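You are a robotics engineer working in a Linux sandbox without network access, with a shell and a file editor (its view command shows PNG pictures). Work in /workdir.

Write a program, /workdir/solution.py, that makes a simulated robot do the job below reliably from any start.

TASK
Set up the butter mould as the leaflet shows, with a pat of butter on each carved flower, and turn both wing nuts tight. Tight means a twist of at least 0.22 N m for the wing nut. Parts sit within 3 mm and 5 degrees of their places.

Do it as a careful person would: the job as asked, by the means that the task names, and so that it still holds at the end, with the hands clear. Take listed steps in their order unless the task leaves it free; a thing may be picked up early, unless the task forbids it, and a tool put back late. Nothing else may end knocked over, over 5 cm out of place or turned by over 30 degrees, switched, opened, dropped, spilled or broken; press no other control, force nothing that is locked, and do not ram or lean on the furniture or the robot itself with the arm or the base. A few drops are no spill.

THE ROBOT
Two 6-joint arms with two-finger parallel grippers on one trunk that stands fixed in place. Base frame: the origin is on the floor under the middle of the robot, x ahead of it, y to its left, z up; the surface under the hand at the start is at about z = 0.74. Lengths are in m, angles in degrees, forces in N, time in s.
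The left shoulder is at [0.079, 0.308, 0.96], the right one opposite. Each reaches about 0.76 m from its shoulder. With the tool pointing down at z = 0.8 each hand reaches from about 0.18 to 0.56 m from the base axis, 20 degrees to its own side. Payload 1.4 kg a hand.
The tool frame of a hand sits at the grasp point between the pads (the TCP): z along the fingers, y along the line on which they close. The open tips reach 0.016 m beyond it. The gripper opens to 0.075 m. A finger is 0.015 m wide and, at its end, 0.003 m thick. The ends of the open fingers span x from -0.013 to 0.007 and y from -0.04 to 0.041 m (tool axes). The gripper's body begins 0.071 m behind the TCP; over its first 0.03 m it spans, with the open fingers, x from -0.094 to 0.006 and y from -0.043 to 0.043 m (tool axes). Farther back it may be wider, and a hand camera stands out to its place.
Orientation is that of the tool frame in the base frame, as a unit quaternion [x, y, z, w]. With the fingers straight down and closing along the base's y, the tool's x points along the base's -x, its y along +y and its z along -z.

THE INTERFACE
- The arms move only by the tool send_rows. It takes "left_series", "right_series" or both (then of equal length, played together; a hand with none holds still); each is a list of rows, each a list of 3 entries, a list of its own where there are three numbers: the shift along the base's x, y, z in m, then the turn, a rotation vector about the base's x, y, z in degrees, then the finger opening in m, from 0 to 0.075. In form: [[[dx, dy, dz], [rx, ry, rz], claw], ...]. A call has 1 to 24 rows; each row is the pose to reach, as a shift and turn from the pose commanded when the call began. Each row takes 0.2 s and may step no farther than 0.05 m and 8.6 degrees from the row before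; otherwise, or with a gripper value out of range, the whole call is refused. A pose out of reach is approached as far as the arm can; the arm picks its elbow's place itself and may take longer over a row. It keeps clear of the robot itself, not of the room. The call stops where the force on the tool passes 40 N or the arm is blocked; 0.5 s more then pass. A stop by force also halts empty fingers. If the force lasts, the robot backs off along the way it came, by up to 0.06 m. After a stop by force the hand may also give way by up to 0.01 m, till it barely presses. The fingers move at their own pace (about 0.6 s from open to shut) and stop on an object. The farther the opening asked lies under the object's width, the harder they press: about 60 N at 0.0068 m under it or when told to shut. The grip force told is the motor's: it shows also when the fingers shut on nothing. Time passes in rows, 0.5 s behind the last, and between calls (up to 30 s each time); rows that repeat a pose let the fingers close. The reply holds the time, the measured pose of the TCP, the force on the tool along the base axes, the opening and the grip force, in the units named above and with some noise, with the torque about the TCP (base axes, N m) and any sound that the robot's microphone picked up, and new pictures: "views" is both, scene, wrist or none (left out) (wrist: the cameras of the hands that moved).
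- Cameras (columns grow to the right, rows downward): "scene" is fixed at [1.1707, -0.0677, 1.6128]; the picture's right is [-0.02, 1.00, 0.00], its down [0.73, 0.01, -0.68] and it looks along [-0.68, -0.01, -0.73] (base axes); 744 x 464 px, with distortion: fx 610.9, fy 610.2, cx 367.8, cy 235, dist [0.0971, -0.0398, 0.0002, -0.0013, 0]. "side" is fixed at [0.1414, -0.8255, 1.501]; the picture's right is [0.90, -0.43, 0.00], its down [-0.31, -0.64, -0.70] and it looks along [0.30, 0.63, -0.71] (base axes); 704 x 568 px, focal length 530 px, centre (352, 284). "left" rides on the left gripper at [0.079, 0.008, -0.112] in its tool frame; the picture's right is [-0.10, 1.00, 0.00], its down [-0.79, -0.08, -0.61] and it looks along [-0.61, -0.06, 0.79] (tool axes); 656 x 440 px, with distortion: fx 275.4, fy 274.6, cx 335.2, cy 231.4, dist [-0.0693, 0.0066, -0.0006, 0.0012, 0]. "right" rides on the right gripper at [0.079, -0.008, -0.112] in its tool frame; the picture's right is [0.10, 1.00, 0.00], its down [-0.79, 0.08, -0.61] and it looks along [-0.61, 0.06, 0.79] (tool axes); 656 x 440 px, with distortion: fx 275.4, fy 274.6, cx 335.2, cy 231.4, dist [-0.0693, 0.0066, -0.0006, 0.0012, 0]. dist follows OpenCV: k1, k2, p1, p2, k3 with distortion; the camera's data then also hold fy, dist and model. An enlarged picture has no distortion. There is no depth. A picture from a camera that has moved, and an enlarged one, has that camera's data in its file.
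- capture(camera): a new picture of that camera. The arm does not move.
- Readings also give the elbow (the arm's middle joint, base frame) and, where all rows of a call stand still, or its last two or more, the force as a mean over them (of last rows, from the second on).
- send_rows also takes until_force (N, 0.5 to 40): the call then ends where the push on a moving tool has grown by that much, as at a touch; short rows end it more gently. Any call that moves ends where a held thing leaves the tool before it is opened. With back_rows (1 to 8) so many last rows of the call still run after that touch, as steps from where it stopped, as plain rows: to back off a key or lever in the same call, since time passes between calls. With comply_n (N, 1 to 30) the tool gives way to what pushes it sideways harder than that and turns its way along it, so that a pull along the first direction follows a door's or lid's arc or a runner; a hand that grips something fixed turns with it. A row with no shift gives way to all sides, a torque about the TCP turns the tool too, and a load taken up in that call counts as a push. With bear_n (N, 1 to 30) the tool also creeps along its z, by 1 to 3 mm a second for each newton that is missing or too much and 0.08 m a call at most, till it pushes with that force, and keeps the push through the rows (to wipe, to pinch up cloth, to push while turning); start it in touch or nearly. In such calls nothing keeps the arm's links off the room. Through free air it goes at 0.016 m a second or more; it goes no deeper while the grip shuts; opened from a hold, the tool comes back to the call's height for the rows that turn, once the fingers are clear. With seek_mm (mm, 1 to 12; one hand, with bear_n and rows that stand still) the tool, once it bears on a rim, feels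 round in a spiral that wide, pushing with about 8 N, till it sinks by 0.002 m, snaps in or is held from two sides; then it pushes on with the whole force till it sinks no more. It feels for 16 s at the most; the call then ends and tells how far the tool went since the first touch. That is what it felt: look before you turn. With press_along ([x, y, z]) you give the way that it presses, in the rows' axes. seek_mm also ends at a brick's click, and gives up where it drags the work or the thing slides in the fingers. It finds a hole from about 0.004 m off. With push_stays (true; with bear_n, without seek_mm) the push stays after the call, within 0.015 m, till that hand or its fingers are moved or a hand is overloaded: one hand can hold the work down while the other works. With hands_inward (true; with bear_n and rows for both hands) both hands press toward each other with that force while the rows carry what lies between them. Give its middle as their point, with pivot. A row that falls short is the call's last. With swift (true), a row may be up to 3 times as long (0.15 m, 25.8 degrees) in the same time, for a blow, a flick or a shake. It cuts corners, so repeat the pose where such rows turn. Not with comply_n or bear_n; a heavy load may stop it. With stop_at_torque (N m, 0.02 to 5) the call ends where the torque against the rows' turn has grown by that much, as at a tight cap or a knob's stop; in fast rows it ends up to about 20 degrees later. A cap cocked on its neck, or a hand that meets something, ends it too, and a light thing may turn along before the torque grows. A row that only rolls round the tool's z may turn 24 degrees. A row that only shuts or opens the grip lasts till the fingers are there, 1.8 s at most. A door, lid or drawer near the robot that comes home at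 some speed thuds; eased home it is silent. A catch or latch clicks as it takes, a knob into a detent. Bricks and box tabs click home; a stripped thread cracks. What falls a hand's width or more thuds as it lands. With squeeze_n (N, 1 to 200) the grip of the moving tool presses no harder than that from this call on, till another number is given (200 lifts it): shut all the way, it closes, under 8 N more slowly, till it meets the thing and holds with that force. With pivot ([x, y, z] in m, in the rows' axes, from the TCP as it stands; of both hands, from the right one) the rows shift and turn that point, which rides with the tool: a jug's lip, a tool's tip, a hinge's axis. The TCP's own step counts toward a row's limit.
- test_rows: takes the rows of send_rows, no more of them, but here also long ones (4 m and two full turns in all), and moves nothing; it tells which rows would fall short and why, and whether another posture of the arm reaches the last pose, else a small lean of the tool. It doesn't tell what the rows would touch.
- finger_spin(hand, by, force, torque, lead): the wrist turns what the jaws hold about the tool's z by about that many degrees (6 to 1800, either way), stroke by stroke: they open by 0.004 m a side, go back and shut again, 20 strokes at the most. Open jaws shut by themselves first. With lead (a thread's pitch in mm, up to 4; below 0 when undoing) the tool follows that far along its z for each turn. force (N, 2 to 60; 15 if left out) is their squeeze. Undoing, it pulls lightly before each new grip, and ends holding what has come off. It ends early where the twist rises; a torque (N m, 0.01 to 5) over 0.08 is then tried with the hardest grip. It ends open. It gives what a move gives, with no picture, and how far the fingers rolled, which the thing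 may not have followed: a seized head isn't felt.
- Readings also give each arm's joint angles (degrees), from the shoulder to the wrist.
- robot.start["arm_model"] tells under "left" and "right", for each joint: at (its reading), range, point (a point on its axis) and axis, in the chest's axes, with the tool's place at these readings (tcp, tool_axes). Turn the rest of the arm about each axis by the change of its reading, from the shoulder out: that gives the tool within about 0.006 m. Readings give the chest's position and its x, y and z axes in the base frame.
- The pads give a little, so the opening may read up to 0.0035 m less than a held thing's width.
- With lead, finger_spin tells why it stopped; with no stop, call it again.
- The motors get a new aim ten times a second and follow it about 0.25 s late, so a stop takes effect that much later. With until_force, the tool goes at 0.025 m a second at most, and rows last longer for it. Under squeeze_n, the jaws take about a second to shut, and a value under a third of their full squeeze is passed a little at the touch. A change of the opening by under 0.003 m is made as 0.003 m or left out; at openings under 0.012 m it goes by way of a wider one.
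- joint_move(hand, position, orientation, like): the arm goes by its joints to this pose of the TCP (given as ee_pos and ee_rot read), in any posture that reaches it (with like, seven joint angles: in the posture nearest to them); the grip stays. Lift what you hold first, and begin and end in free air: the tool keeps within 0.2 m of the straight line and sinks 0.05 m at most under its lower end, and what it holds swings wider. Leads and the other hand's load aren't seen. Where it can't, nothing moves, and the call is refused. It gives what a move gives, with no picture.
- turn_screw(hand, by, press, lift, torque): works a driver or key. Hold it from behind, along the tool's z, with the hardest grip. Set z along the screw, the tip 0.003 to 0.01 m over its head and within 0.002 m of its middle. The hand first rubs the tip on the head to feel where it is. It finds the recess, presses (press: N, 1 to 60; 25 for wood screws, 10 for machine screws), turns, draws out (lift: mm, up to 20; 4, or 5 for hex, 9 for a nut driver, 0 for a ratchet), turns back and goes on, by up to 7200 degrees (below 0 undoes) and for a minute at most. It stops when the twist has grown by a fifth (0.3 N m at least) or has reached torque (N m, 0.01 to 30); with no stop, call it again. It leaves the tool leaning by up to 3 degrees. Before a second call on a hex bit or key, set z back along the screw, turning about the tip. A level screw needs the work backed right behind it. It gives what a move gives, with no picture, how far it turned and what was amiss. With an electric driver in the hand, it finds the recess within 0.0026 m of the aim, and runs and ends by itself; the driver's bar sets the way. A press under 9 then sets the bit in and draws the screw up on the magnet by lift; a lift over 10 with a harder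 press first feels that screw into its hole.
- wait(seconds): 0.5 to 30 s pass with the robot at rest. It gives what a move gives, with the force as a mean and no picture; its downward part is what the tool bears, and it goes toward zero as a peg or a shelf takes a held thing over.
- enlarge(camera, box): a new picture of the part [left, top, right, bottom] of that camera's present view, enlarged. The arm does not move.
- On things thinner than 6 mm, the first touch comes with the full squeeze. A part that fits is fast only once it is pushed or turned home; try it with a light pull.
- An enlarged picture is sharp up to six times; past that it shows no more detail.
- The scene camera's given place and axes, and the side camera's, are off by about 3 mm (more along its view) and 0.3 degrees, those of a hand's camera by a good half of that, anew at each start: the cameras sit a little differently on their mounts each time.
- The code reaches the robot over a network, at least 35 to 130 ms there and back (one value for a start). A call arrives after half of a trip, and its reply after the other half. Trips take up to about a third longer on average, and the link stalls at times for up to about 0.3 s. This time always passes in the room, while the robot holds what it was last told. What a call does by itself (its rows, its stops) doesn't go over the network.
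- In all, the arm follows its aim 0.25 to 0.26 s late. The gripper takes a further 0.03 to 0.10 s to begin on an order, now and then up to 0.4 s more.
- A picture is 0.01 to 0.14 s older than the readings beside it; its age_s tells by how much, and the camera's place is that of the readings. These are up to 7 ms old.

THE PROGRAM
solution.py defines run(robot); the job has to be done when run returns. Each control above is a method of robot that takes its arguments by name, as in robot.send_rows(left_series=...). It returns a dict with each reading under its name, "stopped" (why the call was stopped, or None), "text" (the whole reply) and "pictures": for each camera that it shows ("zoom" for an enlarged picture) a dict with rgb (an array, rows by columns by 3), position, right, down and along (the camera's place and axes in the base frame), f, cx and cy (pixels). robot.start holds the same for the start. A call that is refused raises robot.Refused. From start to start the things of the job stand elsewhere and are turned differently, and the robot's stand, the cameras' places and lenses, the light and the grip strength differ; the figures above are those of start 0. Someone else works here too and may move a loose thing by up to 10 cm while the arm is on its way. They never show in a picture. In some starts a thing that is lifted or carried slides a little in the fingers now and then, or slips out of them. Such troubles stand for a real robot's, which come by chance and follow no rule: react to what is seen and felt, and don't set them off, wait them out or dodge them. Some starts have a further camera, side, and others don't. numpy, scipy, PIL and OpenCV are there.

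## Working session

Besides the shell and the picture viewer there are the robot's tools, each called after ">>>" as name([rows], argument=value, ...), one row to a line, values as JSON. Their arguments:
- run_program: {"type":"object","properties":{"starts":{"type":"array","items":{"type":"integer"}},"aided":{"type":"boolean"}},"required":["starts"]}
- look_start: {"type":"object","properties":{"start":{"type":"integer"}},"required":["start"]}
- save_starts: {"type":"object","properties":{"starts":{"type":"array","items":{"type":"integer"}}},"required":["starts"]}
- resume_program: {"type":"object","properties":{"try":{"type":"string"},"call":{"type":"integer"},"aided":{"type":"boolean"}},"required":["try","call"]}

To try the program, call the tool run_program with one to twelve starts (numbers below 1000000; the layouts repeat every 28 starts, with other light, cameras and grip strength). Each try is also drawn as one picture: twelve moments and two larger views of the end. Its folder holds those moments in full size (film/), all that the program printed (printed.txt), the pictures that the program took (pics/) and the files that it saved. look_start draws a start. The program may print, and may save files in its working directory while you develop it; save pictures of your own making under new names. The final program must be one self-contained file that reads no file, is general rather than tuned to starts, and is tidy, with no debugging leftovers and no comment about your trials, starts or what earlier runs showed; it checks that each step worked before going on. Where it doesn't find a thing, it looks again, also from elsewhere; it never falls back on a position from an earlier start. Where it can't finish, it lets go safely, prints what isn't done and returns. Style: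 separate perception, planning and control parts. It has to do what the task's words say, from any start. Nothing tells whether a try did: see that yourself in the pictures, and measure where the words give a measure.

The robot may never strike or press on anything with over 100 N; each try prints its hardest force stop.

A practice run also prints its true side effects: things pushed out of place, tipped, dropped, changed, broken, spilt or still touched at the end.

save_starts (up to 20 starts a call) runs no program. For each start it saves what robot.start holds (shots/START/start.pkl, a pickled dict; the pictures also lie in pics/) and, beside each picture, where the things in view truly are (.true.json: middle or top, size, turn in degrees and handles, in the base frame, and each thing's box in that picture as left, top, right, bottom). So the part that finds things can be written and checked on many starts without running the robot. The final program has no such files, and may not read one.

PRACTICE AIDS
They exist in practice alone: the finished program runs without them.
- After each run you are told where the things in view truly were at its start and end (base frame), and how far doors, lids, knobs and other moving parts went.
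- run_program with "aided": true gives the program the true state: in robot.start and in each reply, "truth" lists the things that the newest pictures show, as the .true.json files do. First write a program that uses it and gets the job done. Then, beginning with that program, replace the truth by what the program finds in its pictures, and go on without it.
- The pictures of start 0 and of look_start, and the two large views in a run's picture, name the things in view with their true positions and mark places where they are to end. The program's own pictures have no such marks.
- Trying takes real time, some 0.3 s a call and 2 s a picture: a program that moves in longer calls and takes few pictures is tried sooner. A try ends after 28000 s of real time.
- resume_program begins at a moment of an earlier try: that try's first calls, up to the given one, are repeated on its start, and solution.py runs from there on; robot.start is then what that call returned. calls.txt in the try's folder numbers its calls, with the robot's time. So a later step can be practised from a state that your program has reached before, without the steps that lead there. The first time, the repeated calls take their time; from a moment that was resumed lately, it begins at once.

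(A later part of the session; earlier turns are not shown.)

```bash
cd /workdir; grep -n "TROUBLE\|STUCK" runs/064_start31/log.txt | cut -c1-200; echo; grep -v "^CK" runs/064_start37/log.txt | tail -50 | cut -c1-200
```

```text
134:[171] TROUBLE stopped in row 1 (right hand): the held thing left the tool; the commanded pose is now the measured one
157:[192] TROUBLE stopped in row 1 (right hand): the held thing left the tool; the commanded pose is now the measured one

[32 148s] look l wing  0.38/62 | bad: ['wing ']
[33 149s] look l wing  0.48/65 | bad: ['wing ']
[33] TROUBLE the wing nut is not where it should be
Trouble: the wing nut is not where it should be
[36 152s] spot wing nut was [532.9 258.5 765.1] ('q 0.59 share 0.51', '[492.5 214.6 757.5]', 157, 121) [([0.621, -0.116, 0.749], -74.0, 90), ([0.421, 0.135, 0.75], -148.0, 83)]
[37 152s] spot wing nut was [533.0 258.4 765.1] ('q 0.50 share 0.84', '[490.1 220.3 760.0]', 130, 96) [([0.621, -0.116, 0.749], -74.0, 90), ([0.421, 0.135, 0.75], -148.0, 83)]
[38 162s] spot wing nut was [533.0 258.4 765.1] ('q 0.70 share 0.95', '[414.0 143.1 748.9]', 33, 90) [([0.621, -0.116, 0.749], -74.0, 90), ([0.421, 0.135, 0.75], -148.0, 83)]
[39 167s] spot wing nut was [533.0 258.3 765.1] ('q 0.54 share 1.00', '[495.0 205.8 768.7]', 177, 124) [([0.621, -0.116, 0.749], -74.0, 90), ([0.421, 0.135, 0.75], -148.0, 83)]
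[40 173s] spot wing nut was [533.0 258.3 765.1] ('q 0.82 share 0.92', '[412.1 142.7 748.9]', 43, 90) [([0.621, -0.116, 0.749], -74.0, 90), ([0.421, 0.135, 0.75], -148.0, 83)]
[40 173s] === move press bar right cost 3.5 lean 22 w 28 [282.2 -158.0 740.0] -> [589.5 -150.0 885.3] False 
[46 190s] grasp miss [0.5 0.6 -0.2] [-0.2 0.3 -0.3]
[47 191s] width 27.1 28.0
[56 207s] glance side wing  0.99/104 base 1.00/73 | bad: []
[56 207s] grasp miss [-2.7 -0.2 2.2] [-0.5 0.6 0.1]
[65 230s] tilt 0.54
[68 232s] spot wing nut was [552.7 -200.5 748.8] ('q 0.12 share 0.51', '[697.9 -179.6 739.9]', 122, 0) [([0.538, -0.213, 0.748], -56.0, 122), ([0.421, 0.135, 0.75], -148.0, 83)]
[69 232s] spot wing nut was [552.7 -200.5 748.8] ('q 0.95 share 1.00', '[545.0 -208.1 754.1]', -56, 123) [([0.538, -0.213, 0.748], -56.0, 122), ([0.421, 0.135, 0.75], -148.0, 83)]
[69 232s] === move wing nut right cost 7.5 lean -18 w 46 [545.0 -208.1 754.1] -> [340.0 -560.0 749.0] False 
[73 249s] grasp miss [-0.3 0.2 0.2] [0.2 0.3 0.1]
[74 251s] width 44.9 46.0
[78 261s] tilt 89.51
[80 264s] === move wing nut right cost 3.2 lean 54 w 46 [338.8 -558.6 749.8] -> [340.0 -560.0 743.9] False 
[84 275s] grasp miss [0.6 -0.5 2.9] [-0.1 -0.0 0.1]
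[85 277s] width 44.2 46.0
[88 286s] tilt 26.31
[95 303s] width 15.8 16
[99 308s] width 15.8 16
[100 312s] base [392.0 1.2 740.0] 91.7 site [395.0 0.0 740.0] 90.0 0.033533767
[103 318s] look l base 0.66/437 | bad: []
[103 318s] look r base 0.61/517 | bad: ['board']
[104 320s] look r base 0.64/518 | bad: ['board']
[104 320s] === move carved plate right cost 0.0 lean 10 w 46 [409.8 -451.0 740.0] -> [394.7 -34.9 765.0] True 
[109 331s] grasp miss [-0.4 -0.3 -1.3] [0.1 0.1 -0.1]
[110 333s] width 45.2 46.0
[112 340s] look r carve 0.98/87 base 0.52/303 | bad: ['base']
[114 342s] look r carve 0.99/69 base 0.88/314 | bad: ['press']
[114 342s] align [-2.0 1.0 12.0] [0.5 0.2 -0.1]
[115 342s] glance side carve 0.73/150 base 0.72/874 | bad: []
[116 344s] look r carve 1.00/65 base 0.87/321 | bad: ['press']
[116 344s] align [-1.1 0.2 7.6] [0.2 -0.1 -0.1]
[117 346s] down [1.3 -2.3 6.8] [-0.3 -0.4 0.0] entry 5 cmd -2 F [0.1 -0.6 5.2] off [0.0 0.0 0.0] T z33 t4
[119 349s] glance side carve 0.76/146 base 0.70/879 | bad: []
[119 349s] down [0.2 0.2 0.5] [-0.1 -0.3 -0.1] entry 5 cmd -2 F [-1.2 -0.5 3.1] off [-0.9 1.6 -0.0] T z27 t4
[120 350s] look r carve 1.00/53 base 0.90/305 | bad: ['press']
[120 350s] down [0.2 0.3 0.6] [-0.2 -0.3 0.0] entry 0 cmd 0 F [-0.8 -1.1 2.8] off [-0.9 1.6 -0.0] T z27 t4
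[122 354s] look r carve 1.00/115 base 0.91/359 | bad: ['press']
[122 354s] placed [0.2 0.3 0.7] [0.1 -0.0 0.2]
    truth [0.396, -0.035, 0.775] -87.0 3 [0.767, 0.783] est [392.2 -32.3 772.7] 94.1
STUCK there is no way to fetch a carved plate
Not done: carved plate, long side, long side, cross board, cross board, cross board, butter pat, butter pat, pressing block, pressing block, press bar, wing nut, wing nut
```

```bash
cd /workdir && grep -n "TROUBLE\|STUCK\|=== move" runs/064_start35/log.txt | cut -c1-170; grep -m1 -A28 CRASH runs/064_start35/log.txt | cut -c1-160
```

```text
2:[12 57s] === move press bar right cost 3.5 lean 10 w 28 [343.5 -268.2 739.8] -> [340.0 -600.0 740.0] False 
5:[15] TROUBLE the press bar is not where it should be
10:[18 77s] === move press bar right cost 3.8 lean 10 w 28 [288.1 -269.5 739.8] -> [340.0 -600.0 740.0] False 
14:[28] TROUBLE the press bar does not get down to the table
19:[33 111s] === move wing nut right cost 4.3 lean 44 w 46 [348.7 -88.2 749.1] -> [480.0 -480.0 743.9] False 
24:[46 139s] === move wing nut left cost 4.8 lean 54 w 46 [375.2 73.5 749.0] -> [500.0 220.0 743.9] False 
29:[58 168s] === move pressing block left cost 3.4 lean 20 w 20 [333.0 4.7 740.4] -> [540.0 320.0 740.0] False 
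36:[68 190s] === move wing nut left cost 2.9 lean 20 w 18 [499.6 219.1 739.6] -> [500.0 200.0 740.0] False 
45:[95 243s] === move carved plate right cost 0.0 lean 10 w 46 [395.5 -514.8 740.2] -> [371.8 -98.4 764.1] True 
55:[113 278s] === move carved plate left cost 4.1 lean 40 w 46 [649.4 261.9 739.5] -> [580.0 160.0 740.0] False 
61:[126 305s] === move carved plate left cost 1.0 lean 20 w 46 [579.5 161.1 740.1] -> [371.4 -20.7 764.0] True 
75:[140 330s] === move long side left cost 0.3 lean 20 w 10 [352.6 343.6 747.7] -> [400.3 -59.5 757.8] True 
87:[156 373s] === move long side left cost 0.1 lean 20 w 10 [353.4 293.8 748.1] -> [341.6 -59.3 758.2] True 
98:[171 410s] === move cross board left cost 0.1 lean 20 w 10 [354.7 244.3 748.2] -> [370.7 -58.5 764.0] True 
110:[185 442s] === move cross board right cost 1.3 lean 40 w 10 [358.3 144.5 748.1] -> [371.0 -136.7 764.0] True 
126:[205 488s] === move cross board left cost 0.0 lean 10 w 10 [356.6 194.0 748.2] -> [369.8 18.8 764.1] True 
137:[220 520s] === move butter pat right cost 0.0 lean 10 w 44 [472.8 -288.6 746.9] -> [371.4 -98.3 798.0] True 
198:[241 566s] === move butter pat right cost 0.0 lean 10 w 44 [462.1 -374.2 746.9] -> [371.1 -98.3 798.1] True 
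202:[245] TROUBLE stopped in row 1 (right hand): the held thing left the tool; the commanded pose is now the measured one
208:[249 580s] === move butter pat right cost 0.1 lean 10 w 44 [439.1 -579.4 739.7] -> [371.3 -98.5 798.1] True 
213:[254] TROUBLE stopped in row 1 (right hand): the held thing left the tool; the commanded pose is now the measured one
268:[267 621s] === move butter pat right cost 0.5 lean -10 w 44 [444.7 -578.7 739.8] -> [371.5 -98.5 798.1] True 
282:[285 651s] === move butter pat right cost 0.6 lean 30 w 44 [462.3 -375.8 746.6] -> [370.9 -20.6 798.1] True 
289:[291] TROUBLE the part has left the fingers
295:[295 669s] === move butter pat right cost 0.8 lean 0 w 44 [462.5 -375.5 746.3] -> [370.8 -20.6 798.1] True 
301:[300] TROUBLE the part has left the fingers
307:[304 686s] === move butter pat right cost 1.2 lean 10 w 64 [462.9 -374.3 746.3] -> [371.0 -20.6 798.1] True 
314:[310] TROUBLE stopped in row 1 (right hand): the held thing left the tool; the commanded pose is now the measured one
372:[323 726s] === move butter pat right cost 1.9 lean 30 w 64 [559.0 -157.9 738.6] -> [370.9 -20.7 798.1] True 
437:[344 762s] === move butter pat right cost 2.8 lean 40 w 64 [560.1 -83.3 736.6] -> [370.9 -20.8 798.1] True 
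501:[362 797s] === move butter pat right cost 0.6 lean 30 w 44 [559.0 -77.3 737.5] -> [371.0 -20.9 798.1] True 
509:[372] TROUBLE the part has left the fingers
515:[376 818s] === move butter pat right cost 2.1 lean 30 w 44 [558.6 -82.4 736.1] -> [370.8 -20.9 798.1] True 
522:[385] TROUBLE the part has left the fingers
528:[389 839s] === move butter pat right cost 3.6 lean 30 w 44 [558.2 -83.3 735.8] -> [370.8 -20.9 798.1] True 
535:[397] TROUBLE the part has left the fingers
541:[401 860s] === move butter pat right cost 3.8 lean 50 w 64 [558.0 -84.1 735.6] -> [370.7 -21.0 798.1] True 
546:[408] TROUBLE stopped in row 1 (right hand): the held thing left the tool; the commanded pose is now the measured one
609:[429 918s] === move butter pat right cost 4.5 lean 30 w 64 [557.1 -79.7 737.2] -> [370.9 -20.9 798.2] True 
673:[449 956s] === move butter pat right cost 5.7 lean 50 w 64 [557.7 -81.0 736.5] -> [370.9 -20.9 798.2] True 
679:[456] TROUBLE stopped in row 1 (right hand): the held thing left the tool; the commanded pose is now the measured one
684:[459 970s] === move butter pat right cost 6.4 lean 30 w 64 [554.4 -79.2 739.9] -> [370.9 -21.0 798.2] True 
690:[464] TROUBLE the butter pat is not where it should be
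697:[469 990s] === move butter pat right cost 7.4 lean 40 w 64 [555.7 -78.0 736.9] -> [370.9 -20.9 798.2] True 
760:[489 1030s] === move butter pat right cost 5.1 lean 30 w 44 [557.7 -78.8 738.2] -> [371.0 -20.9 798.2] True 
768:[497] TROUBLE the part has left the fingers
774:[501 1048s] === move butter pat right cost 6.6 lean 30 w 44 [557.4 -82.9 736.2] -> [370.9 -20.9 798.2] True 
781:[510] TROUBLE the part has left the fingers
784:STUCK too many tries have failed
CRASH Traceback (most recent call last):
  File "/workdir/src/harness.py", line 108, in advance
    try: return super().advance()
                ~~~~~~~~~~~~~~~^^
  File "/workdir/src/job.py", line 149, in advance
    self.build(step)
    ~~~~~~~~~~^^^^^^
  File "/workdir/src/job.py", line 129, in build
    self.carry(min(filter(None, moves), key=lambda move: move.cost))
    ~~~~~~~~~~^^^^^^^^^^^^^^^^^^^^^^^^^^^^^^^^^^^^^^^^^^^^^^^^^^^^^^
  File "/workdir/src/job.py", line 85, in carry
    self.worker.deliver(move)
    ~~~~~~~~~~~~~~~~~~~^^^^^^
  File "/workdir/src/skills.py", line 357, in deliver
    self.insert(arm, move)
    ~~~~~~~~~~~^^^^^^^^^^^
  File "/workdir/src/skills.py", line 484, in insert
    self.lower_in(arm, move)
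    ~~~~~~~~~~~~~^^^^^^^^^^^
  File "/workdir/src/skills.py", line 461, in lower_in
    self.glance(thing)
    ~~~~~~~~~~~^^^^^^^
  File "/workdir/src/skills.py", line 195, in glance
    views = [(view, camera)] + ([(self.arms[thing.holder.name].view, thing.holder)] if thing.holder else [])
                                  ~~~~~~~~~^^^^^^^^^^^^^^^^^^^
KeyError: 'right'

CK 231 630s real 97s cpu
Trouble: 'right'
```

```bash
cd /workdir && grep -v "^CK" runs/064_start37/log.txt | head -14 | cut -c1-200; echo; grep -n "TROUBLE\|STUCK\|=== move" runs/064_start38/log.txt | cut -c1-150 | awk 'NR>13' | head -40; sed -n 128,160p runs/064_start31/log.txt | cut -c1-170
```

```text
[12 55s] === move wing nut left cost 6.1 lean 44 w 46 [260.4 108.9 749.1] -> [480.0 300.0 743.9] False 
[16 73s] grasp miss [2.0 -0.9 0.7] [-0.2 -0.2 0.1]
[17 75s] width 45.2 46.0
  [19] STOP stopped in row 13 (left hand): the held thing left the tool; the commanded pose is now the measured one
  [19] > stopped in row 13 (left hand): the held thing left the tool; the commanded pose is now the measured one
[19] TROUBLE stopped in row 13 (left hand): the held thing left the tool; the commanded pose is now the measured one
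Trouble: stopped in row 13 (left hand): the held thing left the tool; the commanded pose is now the measured one
Trouble: the part has left the fingers
[21 82s] spot wing nut was [423.4 224.1 749.0] ('q 0.56 share 1.00', '[531.4 262.6 763.7]', -52, 82) [([0.621, -0.116, 0.749], -74.0, 90), ([0.421, 0.135, 0.75], -148.0, 83)]
[22 82s] spot wing nut was [423.4 224.1 749.0] ('q 0.57 share 1.00', '[491.7 219.6 765.9]', 137, 99) [([0.621, -0.116, 0.749], -74.0, 90), ([0.421, 0.135, 0.75], -148.0, 83)]
[23 95s] spot wing nut was [423.4 224.1 749.0] ('q 0.62 share 0.79', '[497.1 245.3 746.4]', -7, 20) [([0.621, -0.116, 0.749], -74.0, 90), ([0.421, 0.135, 0.75], -148.0, 83)]
[24 101s] spot wing nut was [423.4 224.1 749.0] ('q 0.67 share 0.74', '[533.3 238.5 758.4]', -135, 105) [([0.621, -0.116, 0.749], -74.0, 90), ([0.421, 0.135, 0.75], -148.0, 83)]
[25 107s] spot wing nut was [423.4 224.1 749.0] ('q 0.69 share 0.91', '[416.6 147.0 749.0]', 21, 90) [([0.621, -0.116, 0.749], -74.0, 90), ([0.421, 0.135, 0.75], -148.0, 83)]
[26 113s] spot wing nut was [423.4 224.1 749.0] ('q 0.53 share 0.98', '[524.6 241.4 768.0]', -133, 111) [([0.621, -0.116, 0.749], -74.0, 90), ([0.421, 0.135, 0.75], -148.0, 83)]

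134:[196 472s] === move butter pat right cost 0.0 lean 10 w 44 [396.3 -297.4 747.1] -> [374.9 4.7 798.2] True 
139:[203] TROUBLE the part has left the fingers
147:[209 498s] === move butter pat right cost 0.0 lean 10 w 44 [393.3 -210.8 747.1] -> [374.7 4.7 798.1] True 
161:[229 533s] === move butter pat right cost 0.7 lean 30 w 44 [396.6 -294.2 747.4] -> [372.7 82.6 798.1] True 
168:[236] TROUBLE the part has left the fingers
176:[242 561s] === move butter pat right cost 1.6 lean 30 w 64 [396.9 -298.4 747.5] -> [372.7 82.7 798.1] True 
179:[244] TROUBLE the butter pat is not where it should be
187:[250 584s] === move butter pat right cost 1.6 lean 20 w 64 [396.7 -298.5 747.5] -> [372.7 82.6 798.1] True 
190:[252] TROUBLE the butter pat is not where it should be
198:[258 606s] === move butter pat right cost 9.2 lean 50 w 44 [392.2 -287.8 780.5] -> [360.0 -460.0 740.0] False 
205:[267] TROUBLE the part has left the fingers
213:[273 640s] === move butter pat right cost 10.1 lean 35 w 44 [392.5 -286.1 780.5] -> [360.0 -460.0 740.0] False 
217:[276] TROUBLE the butter pat is not where it should be
225:[282 665s] === move butter pat right cost 11.1 lean 40 w 44 [392.6 -286.0 780.6] -> [360.0 -460.0 740.0] False 
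229:[285] TROUBLE the butter pat is not where it should be
237:[291 690s] === move butter pat right cost 12.1 lean 50 w 44 [392.4 -286.1 780.6] -> [360.0 -460.0 740.0] False 
243:[296] TROUBLE the butter pat is not where it should be
251:[302 717s] === move butter pat right cost 13.6 lean 50 w 44 [396.7 -285.6 780.4] -> [360.0 -460.0 740.0] False 
259:[312] TROUBLE the part has left the fingers
267:[318 751s] === move butter pat right cost 14.3 lean 40 w 44 [395.1 -285.2 780.5] -> [360.0 -460.0 740.0] False 
272:[322] TROUBLE the butter pat is not where it should be
280:[328 781s] === move butter pat right cost 15.3 lean 55 w 44 [395.1 -284.5 780.4] -> [360.0 -460.0 740.0] False 
284:[331] TROUBLE the butter pat is not where it should be
292:[337 806s] === move butter pat right cost 16.0 lean 35 w 44 [395.0 -284.0 780.5] -> [360.0 -460.0 740.0] False 
296:[340] TROUBLE the butter pat is not where it should be
304:[346 832s] === move butter pat right cost 17.2 lean 55 w 44 [394.9 -284.4 780.5] -> [360.0 -460.0 740.0] False 
308:[349] TROUBLE the butter pat is not where it should be
316:[355 856s] === move butter pat right cost 18.0 lean 35 w 44 [395.1 -284.2 780.5] -> [360.0 -460.0 740.0] False 
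320:[358] TROUBLE the butter pat is not where it should be
328:[364 883s] === move butter pat right cost 19.1 lean 55 w 44 [395.1 -284.4 780.5] -> [360.0 -460.0 740.0] False 
333:[368] TROUBLE the butter pat is not where it should be
341:[374 909s] === move butter pat right cost 19.6 lean 40 w 44 [395.0 -284.0 780.5] -> [360.0 -460.0 740.0] False 
346:[378] TROUBLE the butter pat is not where it should be
354:[384 938s] === move butter pat right cost 21.0 lean 35 w 44 [395.2 -284.2 780.5] -> [360.0 -460.0 740.0] False 
358:[387] TROUBLE the butter pat is not where it should be
366:[393 964s] === move butter pat right cost 21.6 lean 50 w 44 [395.1 -284.2 780.5] -> [360.0 -460.0 740.0] False 
373:[402] TROUBLE the part has left the fingers
381:[408 998s] === move butter pat right cost 22.7 lean 55 w 44 [395.7 -282.3 780.5] -> [360.0 -460.0 740.0] False 
389:[418] TROUBLE the part has left the fingers
397:[424 1033s] === move butter pat right cost 23.5 lean 35 w 44 [395.7 -282.1 780.4] -> [360.0 -460.0 740.0] False 
CK 164 497s real 78s cpu
[164 406s] === move butter pat right cost 0.0 lean 10 w 44 [363.1 -368.0 747.9] -> [385.9 -38.8 797.9] True 
[169 417s] grasp miss [0.9 -1.1 0.2] [-0.1 -0.3 0.1]
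[170 419s] width 41.0 44.0
  [171] STOP stopped in row 1 (right hand): the held thing left the tool; the commanded pose is now the measured one
  [171] > stopped in row 1 (right hand): the held thing left the tool; the commanded pose is now the measured one
[171] TROUBLE stopped in row 1 (right hand): the held thing left the tool; the commanded pose is now the measured one
CK 171 508s real 79s cpu
Trouble: stopped in row 1 (right hand): the held thing left the tool; the commanded pose is now the measured one
[173 426s] look r butte 0.94/98 base 0.94/156 | bad: ['board']
[174 428s] align [0.4 1.0 46.4] [-0.0 -0.0 0.0]
[178 433s] align [-0.5 -1.1 43.6] [0.1 -0.1 -0.3]
[180 436s] glance scene butte 0.73/52 base 0.96/367 | bad: []
[180 436s] down [-0.9 -0.1 30.6] [0.4 -0.0 -0.0] entry 38 cmd 31 F [-1.4 -1.6 -0.8] off [0.0 0.0 0.0] T z66 t1
[182 438s] glance scene butte 0.66/43 base 0.93/402 | bad: []
[182 438s] down [-0.7 -1.1 20.6] [0.1 -0.4 -0.1] entry 0 cmd 0 F [0.3 -0.3 0.7] off [0.0 0.0 0.0] T z57 t1
[185 443s] glance scene butte 0.00/0 base 0.81/569 | bad: []
[185 443s] tap (0.0, 0.0) (np.float64(0.0001106812653378815), np.float64(-6.160173848248282e-06))
[187 450s] look r butte 0.00/0 base 0.94/165 | bad: []
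[187 450s] placed [-0.0 -0.0 -0.0] [0.0 0.0 0.0]
    truth [0.39, -0.045, 0.79] 91.0 0 [0.776, 0.804] est [386.3 -39.2 789.9] 92.1
CK 187 552s real 84s cpu
[187 450s] === move butter pat right cost 0.1 lean 20 w 44 [363.6 -281.8 747.7] -> [383.6 38.7 797.9] True 
[189 456s] look r butte 0.97/102 | bad: ['long ']
[190 458s] look r butte 0.95/107 | bad: ['long ']
[190 458s] grasp miss [0.1 0.2 0.7] [0.1 0.4 0.2]
[191 460s] width 41.0 44.0
  [192] STOP stopped in row 1 (right hand): the held thing left the tool; the commanded pose is now the measured one
  [192] > stopped in row 1 (right hand): the held thing left the tool; the commanded pose is now the measured one
[192] TROUBLE stopped in row 1 (right hand): the held thing left the tool; the commanded pose is now the measured one
CK 192 566s real 85s cpu
Trouble: stopped in row 1 (right hand): the held thing left the tool; the commanded pose is now the measured one
[195 469s] align [-0.9 -1.9 45.8] [0.1 -0.4 -0.0]
```

```bash
cd /workdir && cat src/planning.py
```

```text
from finding import *

# ---------------------------------------------------------------- planning

OPEN, POKING, STUD = 0.075, 0.013, 0.118
SMALL_PARTS = ("carved plate", "pressing block", "press bar", "wing nut")
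WING_TIP = 16.4 * MM
STRAIN = 42 * MM  # Nearer than this to full stretch, the hand is far from where it is read.
NUT_RESTS = [(LYING, 1.0)] + [(pose(rot_x(a * DEG), UP * 9 * MM * math.sin(a * DEG)), a / 40) for a in (0, 12, 26)]
HOME = (0.25, 0.46, 0.98, 29, 0)
HIGH_LOOKOUTS = [(0.25, 0.21, 0.98, -18, 0), (0.42, 0.14, 1.03, -15, 18), (0.42, 0.44, 1.03, 10, 18), HOME]
LOW_LOOKOUTS = [(0.22, 0.3, 0.93, 0, -12), (0.27, 0.05, 0.93, -45, -8), (0.48, 0.02, 0.95, -30, 22), (0.52, 0.28, 0.95, 0, 22),
                (0.42, 0.52, 0.95, 35, 15)]
RAKE_HOLD, RAKE_SLOPE, DROOP = np.array([-115, 0, 7]) * MM, 38 * DEG, 30 * DEG
PAD = np.array([-1, 0, 9]) * MM
TIP = np.array([(6.5, 16.4), (-7.5, 16.4), (-13, 8), (-17, 3)]) * MM


def raised(m, height):
    return moved(m, UP * height)


def between(a, b, part):
    d, turn = pose_gap(a, b)
    return moved(a, d * part, turn * part)


def box_dots(xs, ys, zs, spacing):
    grid = np.stack(np.meshgrid(*(np.linspace(a, b, int((b - a) / spacing) + 2) for a, b in (xs, ys, zs))), -1).reshape(-1, 3)
    return grid[((grid == grid.min(0)) | (grid == grid.max(0))).any(1)]


class HandCloud:
    """Points on the gripper and its camera, in the tool frame."""

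    def __init__(self):
        back = np.insert(np.vstack([TIP / MM, FINGER_BACK[5:]]), 1, 0, axis=1)
        thick = np.interp(-back[:, 2], -FINGER_FRONT[:, 2], FINGER_FRONT[:, 1])
        lines = (back, back + np.outer(thick, [0, 1, 0]), FINGER_FRONT, FINGER_FRONT * [1, 0, 1])
        finger = np.vstack([dots(line, 4)[dots(line, 4)[:, 2] > -4] for line in lines] + [dots(line, 10) for line in lines])
        camera = apply(pose(rot_y(-37.6 * DEG), (79, 0, -112)), box_dots((-11, 11), (-20, 20), (-22, 0), 12))
        body = np.vstack([box_dots((-94, 7), (-50, 50), (-105, -58), 15), box_dots((-74, -14), (-30, 30), (-190, -105), 22),
                          camera, dots([(-14, 0, -120), (74, 0, -120)], 12)])
        self.points = np.vstack([finger * [1, -1, 1], finger, body]) * MM
        self.side = np.outer(np.repeat([-0.5, 0.5, 0], [len(finger), len(finger), len(body)]), [0, 1, 0])
        self.tip = self.points[:, 2] > -5 * MM
        self.body = body * MM
        self.hull = self.at(OPEN)[ConvexHull(self.at(OPEN)).vertices]

    def at(self, opening):
        return self.points + self.side * np.asarray(opening)[..., None, None]


CLOUD = HandCloud()


def pinch(x, y, low, heading, lean):
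    """The tool pose with the pads over (x, y) and the lowest point of the fingers at the height `low`."""
    rot = tool_rot(heading, lean)
    pad = rot @ PAD
    return pose(rot, (x - pad[0], y - pad[1], low + (TIP @ [math.sin(lean), math.cos(lean)]).max()))


class Grasps:
    """The ways to hold a kind of part: tool poses in its frame, widths, costs, and for a nut how it must rest.
    Only the `seating` ones serve to build it in. The fingers go into the notches of a board that lies flat in `notched`
    ones, and `rough` ones leave the part some way to shift."""

    def __init__(self, kind, seating, fetching=(), notched=(), rough=()):
        def spares_part(tool):
            body = apply(tool, CLOUD.body) - UP * SHAPES[kind].size[2] / 2
            return (np.abs(body) - SHAPES[kind].size / 2).max(1).min() > 6 * MM

        rows = [(*row, group) for group, rows in enumerate((seating, fetching, notched, rough)) for row in rows
                if spares_part(row[0])]
        self.tools, self.widths, self.costs, self.rests, group = (np.array(column) for column in zip(*rows))
        self.kind, self.rough, self.seating = kind, group == 3, np.where(group == 0, 0, np.inf)
        self.openings = np.minimum(self.widths + np.array([17, 17, 6, 30])[group] * MM, OPEN)
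        lean = -(LYING @ self.tools)[:, 2, 0]
        self.if_rolled = ((self.rests == 1) & ~self.rough) * (6 * (lean > 0.4) + 16 * np.clip(-0.25 - lean, 0, None))

    def costs_at(self, places, handled=True):
        """A lying nut that has been handled rolls onto a wing, whose tip a leaning hand would miss."""
        suited = (self.rests == rest_of(self.kind, places)[:, None]) | (self.kind != "wing nut")
        return np.where(suited, self.costs + handled * self.if_rolled, np.inf)


def flat_grasps(low, sides, leans=range(-30, 51, 10), askew=(0,)):
    """Grasps on a pair of faces. Each side is a heading (degrees), a width and places along the faces (mm), with costs."""
    return [(pinch(*rot_z(heading * DEG)[:2, 0] * along * MM, low * MM, (heading + off) * DEG, lean * DEG), width * MM,
             cost + ((lean - 8) / 38) ** 2, 0)
            for first, width, places in sides for heading in (first, first + 180)
            for along, cost in places for lean in leans for off in askew]


def knob_grasps(low, leans):
    return flat_grasps(low, [(heading, 20.4, [(0, 0.2 * (heading % 90 > 0))]) for heading in range(0, 180, 15)], leans)


def nut_grasps():
    """By the boss when it stands, else by the tips of the wings, or roughly along its axis when it lies."""
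    def by_boss(*leans):
        return [(pinch(0, 0, 2.5 * MM, heading * DEG, lean * DEG), 18 * MM, abs(lean) / 60, 0)
                for heading in (0, 180) for lean in leans]

    by_tips = [(inv(rest) @ pinch(*apply(rest, UP * WING_TIP)[:2], 0, heading * DEG, lean * DEG), 46 * MM, 0.4 * (lean == -30), i)
               for i, rest in ((1, LYING), (2, NODDING)) for heading in (-90, 90) for lean in (-30, -20, -10, 0, 15, 30, 40, 48)]
    by_ends = [(inv(LYING) @ pinch(0, -11 * MM, 0, heading * DEG, lean * DEG), 20 * MM, 1.5 + abs(lean - 5) / 60, 1)
               for heading in (0, 180) for lean in (-25, -12, 0, 20, 35, 47)]
    return dict(seating=by_boss(0), fetching=by_tips + by_boss(-20, 20, 40), rough=by_ends)


def board_grasps(kind, low, along_top, across, notched):
    """By its faces when it stands. When it lies flat: across it, or between two notches to stand it up.
    Places on the flat board are (x, z) in its frame, in mm."""
    def lying(width, places, headings, leans):
        return [(inv(RESTS[kind][1]) @ pinch(x * MM, -z * MM, 1.5 * MM, heading * DEG, lean * DEG), width, abs(lean - 8) / 40, 0)
                for x, z in places for heading in headings for lean in leans]

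    height, (width, places, heading, leans) = SHAPES[kind].size[2], notched
    return dict(seating=flat_grasps(low, [(0, 10, along_top)]), notched=lying(width * MM, places, [heading], leans),
                fetching=lying(height, [(x, height / 2 / MM) for x in across], (0, 180), range(-30, 51, 16)))


def plate_grasps():
    """The last ones serve to turn over a plate that lies face down."""
    face_down = shift(0, 0, 12 * MM) @ pose(UPSIDE_DOWN)
    by_end = flat_grasps(1.5, [(0, 46, [(-22, 1.2)])], (-30, -10, 10, 30, 42, 52))
    return dict(seating=flat_grasps(1.5, [(0, 46, [(0, 0), (-12, 0.3), (-20, 1.2)]), (90, 66, [(0, 0.8), (-11, 1.4)])],
                                    (*range(-30, 41, 10), 47)),
                rough=flat_grasps(2, [(0, 46, [(-24, 1.2)]), (90, 66, [(-15, 1.6)])], (15, 22, 28, 34, 41, 48, 55))
                + flat_grasps(2, [(0, 46, [(-19, 1.6)])], (15, 25, 33, 41, 48, 55), (-20, 20)),
                fetching=[(face_down @ tool, *rest) for tool, *rest in by_end])


def stance(thing):
    """The pose of a part that its grasps refer to."""
    if thing.kind != "wing nut":
        return thing.pose
    return pose(between(at_rest(thing.kind, thing.pose), thing.pose, 0.15)[:3, :3], thing.pose[:3, 3])


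BAR_MIDDLE = [(0, 28, [(0, 0), (25, 0.3), (-25, 0.5)])]
GRASPS = {kind: Grasps(kind, **groups) for kind, groups in {
    "carved plate": plate_grasps(),
    "butter pat": dict(seating=flat_grasps(17, [(0, 44, [(0, 0)]), (90, 64, [(0, 1.2)])]),
                       fetching=flat_grasps(12, [(0, 44, [(-15, 1)]), (90, 64, [(-8, 2)])], (35, 45, 55))),
    "pressing block": dict(seating=knob_grasps(13, range(-30, 51, 10)) + knob_grasps(16, [58])),
    "long side": board_grasps("long side", 35, [(-19, 0.1), (21, 0), (-36, 0.6), (38, 0.4)], (-20, 20),
                              (67.1, [(-39, 47), (39, 47)], 90, (44, 52))),
    "cross board": board_grasps("cross board", 33, [(-2, 0), (-7, 0.3)], (0,), (47, [(0, 11)], -90, (53,))),
    "press bar": dict(seating=flat_grasps(2, BAR_MIDDLE, range(-30, 31, 10)),
                      fetching=flat_grasps(2, BAR_MIDDLE, (40, 50))
                      + flat_grasps(2, [(0, 28, [(RAKE_HOLD[0] / MM, 3)])], (20, 30, 40, 47, 53))),
    "wing nut": nut_grasps()}.items()}


class Relief:
    """How high everything stands on each cell, grown sideways by 2, 6 and 16 mm."""

    def __init__(self, floor, bodies):
        self.floor, self.heights = floor, np.maximum(Floor.heights_of(bodies), floor.heights)
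        self.grown = np.stack([cv2.dilate(self.heights, cv2.getStructuringElement(cv2.MORPH_ELLIPSE, (k, k)))
                               for k in (3, 7, 17)])

    def above(self, pts, level):
        return pts[..., 2] - self.grown[(level, *Floor.cells(pts))]

    def crowding(self, tools, openings):
        """Cost of having the hand at these poses: infinite where it would touch, raised where it comes close."""
        pts = CLOUD.at(openings) @ tools[:, :3, :3].transpose(0, 2, 1) + tools[:, None, :3, 3]
        level, margin = np.where(CLOUD.tip, 0, 1), np.where(CLOUD.tip, -0.5 * MM, 3 * MM)
        touches = (self.above(pts, level) < margin).any(1)
        return np.where(touches, np.inf, 0.6 * (self.above(pts, level + 1) < margin).any(1))

    def room(self, reserved=()):
        """Each cell's distance from the nearest one on which nothing may be put."""
        free = (self.floor.usable & (self.heights < TABLE + 3 * MM)).astype(np.uint8)
        for pts in reserved:
            Floor.paint(free, pts, 0)
        return cv2.distanceTransform(free, cv2.DIST_L2, 5) * Floor.CELL


def squeeze_cost(value, least, easy):
    return np.where(value < least, np.inf, 2 * np.clip((easy - value) / (easy - least), 0, None) ** 2)


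def reach_cost(hand, tools):
    """How hard these tool poses are for the arm: infinite out of reach or with the hand in the table."""
    q, spare = hand.kin.solve(tools)
    q = q - hand.error[Hand.OFFSET]
    room = np.minimum(q - hand.kin.low, hand.kin.high - q)[..., [0, 1, 3, 4, 5]].min(-1)
    room = np.minimum(room, hand.kin.high[2] - q[..., 2] - 15 * DEG)
    lowest = (tools[..., 2, :3] @ CLOUD.hull.T).min(-1) + tools[..., 2, 3]
    strain = (spare < STRAIN) * (11 - 4 * spare / STRAIN)
    cost = squeeze_cost(spare, -5 * MM, 70 * MM) + strain + squeeze_cost(room, 4 * DEG, 22 * DEG)
    return np.where(lowest > TABLE - 1 * MM, cost, np.inf)


def footprint(shape, where, margin=0.0):
    half = shape.size[:2] / 2 + margin
    return apply(where, box_dots((-half[0], half[0]), (-half[1], half[1]), (0, 0), 0.012))


def mirrored(hand, x, y, z, heading, lean):
    """A tool pose that is given for the left hand, on this hand's side."""
    side = np.sign(hand.kin.foot[1])
    return pose(tool_rot(side * heading * DEG, lean * DEG), (x, side * y, z))


class Move:
    """One pick and place. `tool` is the grasp in the part's frame; `goal` is None for a place on the table."""

    def __init__(self, cost, thing, hand, grasp, place, goal):
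        self.cost, self.thing, self.hand, self.place, self.goal, self.tries = cost, thing, hand, place, goal, 0
        self.tool, self.width, self.opening, self.rough = grasp
        self.rakes, self.droop = None, 0

    def spare(self):
        """How far short of full stretch the arm is at the grasp."""
        return self.hand.kin.solve(self.thing.pose @ self.tool)[1]


class Planner:
    REGRASP = 2.5

    def __init__(self, world):
        self.world, self.floor = world, Floor()
        self.hands = list(world.hands.values())
        self.reserved = []

    def relief(self, *without):
        return Relief(self.floor, [t for t in self.world.things if t not in without and not t.holder])

    def spots(self, thing, relief):
        """Resting poses on free table, and their costs."""
        room = relief.room(self.reserved)
        grid = np.mgrid[0.2:0.6:0.02, -0.6:0.6:0.02].reshape(2, -1).T
        space = room[Floor.cells(grid)] - min(norm(thing.shape.size[:2]) / 2, 0.045)
        chosen = []
        for hand in self.hands:
            cost = squeeze_cost(space, 0.012, 0.06) + ((np.linalg.norm(grid - hand.kin.foot[:2], axis=1) - 0.33) / 0.2) ** 2
            for _ in range(14):
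                best = np.argmin(cost)
                if cost[best] < np.inf:
                    chosen.append((grid[best], squeeze_cost(space[best], 0.012, 0.06)))
                    cost[np.linalg.norm(grid - grid[best], axis=1) < 0.045] = np.inf
        nut, upset = thing.kind == "wing nut", rest_of(thing.kind, thing.pose) > 0
        rests = NUT_RESTS if nut else [(rest, 0) for rest in RESTS[thing.kind][:None if upset else 1]]
        found = [(pose(rot_z(yaw * DEG), (*at, TABLE)) @ rest, cost + extra + norm(at - thing.pose[:2, 3]))
                 for at, cost in chosen for yaw in range(0, 360, 20) for rest, extra in rests]
        found = [row for row in found if nut or room[Floor.cells(apply(row[0], thing.shape.rim))].min() > 0.015]
        return np.array([p for p, _ in found]).reshape(-1, 4, 4), np.array([c for _, c in found])

    def route(self, thing, goals, extra=0, aside=False, later=None, without=None, as_rake=False):
        """The first move of the cheapest way to a goal, by way of the table if need be or if `aside`. `extra` is a cost
        for each hand and goal; `later` is the relief from which the part would be fetched if it is not yet its turn."""
        grasps, relief = GRASPS[thing.kind], self.relief(thing, without)
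        stopover = self.REGRASP * (3 if thing.kind in ("long side", "cross board", "butter pat") else 1)

        def reach(places, lift):
            tools = places[:, None] @ grasps.tools
            return np.array([np.maximum(reach_cost(hand, tools), reach_cost(hand, tools + shift(0, 0, lift) - np.eye(4)))
                             for hand in self.hands])

        def crowding(among, place, openings=grasps.openings):
            return among.crowding(place @ grasps.tools, openings)

        start = raised(stance(thing), 2 * MM) if is_perched(thing.kind, thing.pose) else at_rest(thing.kind, thing.pose)
        start = max(start, thing.pose, key=lambda m: m[2, 3]) if thing.kind != "wing nut" else start
        places, count = np.array(goals), len(goals)
        here = reach(start[None], 0.03) + grasps.costs_at(start[None], thing.handled)
        for hand, tool in thing.tried_grasps:
            here[self.hands.index(hand), 0] += 1.5 * np.exp(-np.abs(grasps.tools - tool)[:, :3, :3].max((1, 2)) / 0.2)
        now, then = (here + crowding(among, start) for among in (relief, later or relief))
        putting = reach(places, 0.04) + (np.where(np.abs(grasps.tools[:, 0, 3]) > 0.1, 0, np.inf) if as_rake else grasps.seating)
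        putting += 0 if later else [crowding(relief, p, grasps.widths + 6 * MM) for p in places]
        putting += np.asarray(extra)[..., None]
        picking, rests = np.full_like(putting, np.inf), places
        if aside or (then + putting).min() > stopover:
            spots, spot_costs = self.spots(thing, relief)
            places, rests = np.vstack([places, spots]), np.array([*places, *(at_rest(thing.kind, m) for m in spots)])
            putting = np.hstack([putting, reach(spots, 0.03)])
            picking = np.hstack([picking, reach(rests[count:], 0.03) + grasps.costs_at(rests[count:])
                                 + spot_costs[:, None] + stopover])
        checked, final = set(range(count)), np.arange(len(places)) < count
        here = np.where(final[:, None], np.inf if aside else then, now)
        while True:
            onward = [np.where(final, 0.0, np.inf)]
            for _ in range(3):
                held = (putting + onward[-1][:, None]).min(1, keepdims=True)
                onward.append(np.where(final, 0.0, (picking + held).min((0, 2))))
            total = here + putting + onward[3][:, None]
            if total.min() == np.inf:
                return None
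            h, p, g = np.unravel_index(np.argmin(total), total.shape)
            second = np.argmin((picking[:, p:p + 1] + putting).min((0, 2)) + onward[2])
            if p < count or {p, second} <= checked:
                grasp = grasps.tools[g], grasps.widths[g], grasps.openings[g], grasps.rough[g]
                return Move(total.min(), thing, self.hands[h], grasp, places[p], p if p < count else None)
            for spot in {p, second} - checked:
                putting[:, spot] += crowding(relief, places[spot])
                picking[:, spot] += np.maximum(*(crowding(among, rests[spot]) for among in (relief, later or relief)))
                checked.add(spot)

    def aside(self, hand):
        """The move that puts what the hand holds on the table, as it is held."""
        thing, relief = hand.load, self.relief()
        spots, costs = self.spots(thing, relief)
        tools = spots @ inv(thing.grip)
        costs = costs + np.minimum(reach_cost(hand, tools), 50)
        few = np.argsort(costs)[:60]
        best = few[np.argmin(costs[few] + np.minimum(relief.crowding(tools[few], np.full(len(few), OPEN)), 20))]
        grasp = inv(thing.grip), hand.width + 2 * MM, min(hand.width + 19 * MM, OPEN), False
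        return Move(costs[best], thing, hand, grasp, spots[best], None)

    def shoves(self, thing, headings, lengths):
        """Pushes over free table that make a part easier to fetch. Each is a heading, the shifts on the way, the cost
        of the place where it ends, and the cost of a grasp there."""
        def hardship(push):
            place, grasps = moved(at_rest(thing.kind, thing.pose), push), GRASPS[thing.kind]
            costs = grasps.costs_at(place[None])[0] + relief.crowding(place @ grasps.tools, grasps.openings)
            return min((costs + reach_cost(hand, place @ grasps.tools)).min() for hand in self.hands)

        relief, outline = self.relief(thing), apply(thing.pose, thing.shape.rim)
        room, lasting, as_it_lies = relief.room(), relief.room(self.reserved), hardship(np.zeros(3))
        for heading, length in itertools.product(headings, lengths):
            way = np.linspace(0, length, 9)[:, None, None] * rot_z(heading)[:, 0]
            gaps = np.minimum(room[Floor.cells(outline + way)], 0.012)
            if gaps.min() >= gaps[0].min() - 2 * MM and (gaps == 0).mean(1).max() <= (gaps[0] == 0).mean() + 0.05:
                after = hardship(way[-1, 0])
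                if after <= as_it_lies - 1:
                    yield heading, way, squeeze_cost(lasting[Floor.cells(outline + way[-1])].min(), 0.012, 0.05), after

    def rakes(self, thing, bar):
        """Poses from which the bar would droop down behind a far part, each with its pull; best first."""
        relief, outline, found = self.relief(thing), apply(thing.pose, thing.shape.rim), []
        inward = math.atan2(*min((hand.kin.foot - thing.centre for hand in self.hands), key=norm)[1::-1])
        level = outline[:, 2].max() - 9 * MM
        for heading, way, cost, after in self.shoves(thing, inward + np.arange(-40, 41, 10) * DEG, (0.07, 0.1, 0.13)):
            ahead = -rot_z(heading)[:, 0]
            behind = ((outline - thing.centre) @ ahead + (outline[:, 2] - level) / math.tan(RAKE_SLOPE)).max() + 0.012
            tip = thing.centre + ahead * behind
            place = pose(rot_z(heading + math.pi) @ rot_y(RAKE_SLOPE), (*tip[:2], level)) @ shift(-bar.shape.size[0] / 2, 0, 0)
            cost += ((heading - inward) / (30 * DEG)) ** 2 + (wrap(heading - yaw_of(thing.pose), math.pi / 2) / 0.4) ** 2
            cost += ((0.12 - norm(way[-1])) / 0.05) ** 2 + min(after, 12)
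            if cost < np.inf and relief.above(apply(place, bar.shape.rim) + way, 1).min() > 0:
                found.append((cost, place @ about(RAKE_HOLD, rot_y(-DROOP)), way[-1, 0]))
        return [row[1:] for row in sorted(found, key=lambda row: row[0])]

    def nudge(self, thing):
        """The hand, tool pose and push with which the fingertips free a part that is hard to grasp, or None."""
        around, all_things, outline = self.relief(thing), self.relief(), apply(thing.pose, thing.shape.rim)
        turns = np.mgrid[-180:180:30, -20:41:20].reshape(2, -1).T * DEG
        upright = np.array([pinch(0, 0, outline[:, 2].min() + 2 * MM, *turn) for turn in turns])
        openings, best = np.full(len(turns), POKING), (np.inf, None)
        for heading, way, cost, after in self.shoves(thing, np.arange(0, 360, 20) * DEG, (0.03, 0.05, 0.08)):
            ahead = rot_z(heading)[:, 0]
            behind = thing.centre + ahead * (((outline - thing.centre) @ ahead).min() - 0.018)
            tools = upright + shift(*behind[:2], 0) - np.eye(4)
            costs = min(cost, 4) + after + 30 * norm(way[-1]) + all_things.crowding(tools, openings) + turns[:, 1] ** 2
            for part in (0.3, 0.6, 1):
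                ends = tools + shift(*(way[-1, 0] + ahead * 0.01) * part) - np.eye(4)
                costs += around.crowding(ends, openings) / 3 + np.cos(turns[:, 0] - heading) ** 2 / -3
            for hand in self.hands:
                total = costs + np.maximum(reach_cost(hand, tools), reach_cost(hand, ends))
                best = min(best, (total.min(), (hand, tools[total.argmin()], way[-1, 0])), key=lambda row: row[0])
        return best[1]

    def free_hands(self):
        return [hand for hand in self.hands if not hand.load]

    def vantages(self, point):
        """Hands and tool poses that look down on the point, from a few sides."""
        relief = self.relief()
        for distance, swerve in ((0.17, 0), (0.22, 35), (0.22, -35), (0.13, 0)):
            options = []
            for hand in self.free_hands():
                heading = math.atan2(*(point - hand.kin.foot)[1::-1]) + swerve * DEG
                for lean in np.array([-10, 0, 15, 30, 45]) * DEG:
                    rot = tool_rot(heading, lean)
                    tool = pose(rot, [*point[:2], TABLE] - rot[:, 2] * distance + rot[:, 0] * 0.025)
                    cost = reach_cost(hand, tool) + relief.crowding(raised(tool, -0.03)[None], np.array([OPEN]))[0]
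                    options.append((cost + abs(lean) + norm((point - hand.kin.foot)[:2]), hand, tool))
            cost, hand, tool = min(options, key=lambda row: row[0])
            if cost < np.inf:
                yield hand, tool

    def lookouts(self, rows):
        """Hands and tool poses for these views of the table, as far as there is room for them."""
        relief = self.relief()
        for hand in self.free_hands():
            for tool in (mirrored(hand, *row) for row in rows):
                if relief.crowding(raised(tool, -0.03)[None], np.array([OPEN]))[0] < np.inf:
                    yield hand, tool

    def path(self, hand, goal, opening):
        """Tool poses that lead to the goal: up, over what is in the way, and down."""
        relief, start = self.relief(), hand.tool
        cloud = np.vstack([CLOUD.at(max(opening, hand.width))[::2]]
                          + [apply(t.grip, t.shape.rim) for t in self.world.things if t.holder is hand])
        best = (-np.inf, None)
        for tuck in (0.0, 0.12):
            for level in TABLE + np.array([0.025, 0.05, 0.08, 0.11, 0.14, 0.18]):
                ends = [raised(m, max(0.0, level - apply(m, cloud)[:, 2].min())) for m in (start, goal)]
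                a, b = (hand.joints_for(m) for m in ends)
                middle = hand.true_tool((a + b) / 2)
                inward = unit((hand.kin.foot - middle[:3, 3]) * [1, 1, 0]) * tuck
                middle = moved(middle, inward + UP * max(0.0, level - apply(middle, cloud)[:, 2].min()))
                c = hand.joints_for(middle)
                steps = [np.linspace(p, q, int(np.abs(q - p).max() / (3 * DEG)) + 2) for p, q in ((a, c), (c, b))]
                gap = min(relief.above(apply(hand.true_tool(q), cloud), 2).min() for q in np.vstack(steps))
                if gap > best[0] + 2 * MM:
                    best = (gap, [ends[0], middle, ends[1]])
                if gap > 0.018:
                    return best[1]
        return best[1]

    def loose(self):
        return [t for t in self.world.things if (t.kind in SMALL_PARTS or t.tried_grasps) and not t.base]

    def lying_on(self, base, where):
        """The loose parts that would be in the way of the base at this pose."""
        def gap(thing):
            pts = apply(inv(where) @ thing.pose, thing.shape.rim)
            return (np.abs(pts[:, :2]) - base.shape.size[:2] / 2).max(1).min()

        return [t for t in self.loose() if gap(t) < 0.025]

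    def fallen_on(self, base):
        return [t for t in self.lying_on(base, base.pose) if is_perched(t.kind, t.pose)]

    def site(self, base):
        """Where the base is best worked on."""
        room = self.relief(base, *self.loose()).room()
        outline = footprint(base.shape, np.eye(4))
        best = (np.inf, base.pose)
        for yaw in np.arange(30, 151, 10) * DEG:
            for x, y in np.mgrid[0.29:0.5:0.015, -0.18:0.21:0.015].reshape(2, -1).T:
                cost = ((x - 0.35) / 0.055) ** 2 + ((y - 0.01) / 0.07) ** 2 + ((yaw - math.pi / 2) / 0.4) ** 2
                if cost < best[0]:
                    where = pose(rot_z(yaw_of(base.pose) + wrap(yaw - yaw_of(base.pose), math.pi)), (x, y, TABLE))
                    cost += squeeze_cost(room[Floor.cells(apply(where, outline))].min(), 0.012, 0.05)
                    cost += sum({"wing nut": 0.1, "press bar": 1.5}.get(t.kind, 0.7) for t in self.lying_on(base, where))
                    best = min(best, (cost, where), key=lambda row: row[0])
        return best[1]

    def carry_base(self, base, site):
        """For each hand its tool poses on a stud at both ends of the base's way, and how high the base must be lifted."""
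        relief = self.relief(base)
        turns = [(heading * DEG, lean * DEG) for lean in range(0, 51, 16) for heading in range(-180, 180, 15)]
        upright = np.array([pinch(0, 0, 0.062, *turn) for turn in turns])
        headings, leans = np.array(turns).T
        options = []
        for where in (site, site @ pose(rot_z(math.pi))):
            turn = wrap(yaw_of(where) - yaw_of(base.pose))
            twist = wrap(headings - headings[:, None] - turn) ** 2 + np.where(leans == leans[:, None], 0, np.inf)
            for ways in ((-1, 1), (1, -1)):
                holds = []
                for hand, way in zip(self.hands, ways):
                    ends = [upright + shift(*apply(m, [way * STUD, 0, 0])) - np.eye(4) for m in (base.pose, where)]
                    costs = [reach_cost(hand, e) + relief.crowding(e, np.full(len(e), 0.045))
                             + wrap(headings - math.atan2(*(e[0, :3, 3] - hand.kin.foot)[1::-1])) ** 2 for e in ends]
                    both = costs[0][:, None] + costs[1] + twist + (leans - 0.4) ** 2
                    holds.append([(both[i].min(), (ends[0][i], ends[1][both[i].argmin()])) for i in both.min(1).argsort()[:16]])
                options += [(turn ** 2 + a + b, dict(zip(self.hands, tools)), where)
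                            for (a, b), tools in (zip(*pair) for pair in itertools.product(*holds))]
        best = (np.inf, None)
        for cost, tools, where in sorted(options, key=lambda row: row[0]):
            if cost < best[0]:
                gap = min(self.apart({hand: between(*ends, part) for hand, ends in tools.items()}) for part in (0, 0.5, 1))
                best = min(best, (cost + squeeze_cost(gap, 0.05, 0.1), tools, where), key=lambda row: row[0])
        if best[1] is None:
            return None
        swept = np.vstack([footprint(base.shape, between(base.pose, best[2], part)) for part in np.linspace(0, 1, 20)])
        highest = relief.grown[(1, *Floor.cells(swept))].max() - TABLE
        return best[1], best[2], highest + 0.015 if highest > 2 * MM else 0.0

    def apart(self, tools):
        """The gap between the two arms with their tools at these poses."""
        clouds = []
        for hand, tool in tools.items():
            joints = hand.kin.frames(hand.joints_for(tool))[0]
            links = dots(joints[1:4], 0.03)
            clouds.append((np.vstack([apply(tool, CLOUD.at(OPEN)[::4]), links]), len(links)))
        (a, a_links), (b, b_links) = clouds
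        gaps = np.linalg.norm(a[:, None] - b, axis=2)
        gaps[-a_links:] -= 0.072
        gaps[:-a_links, -b_links:] -= 0.072
        gaps[-a_links:, -b_links:] -= 0.025
        return gaps.min()
```

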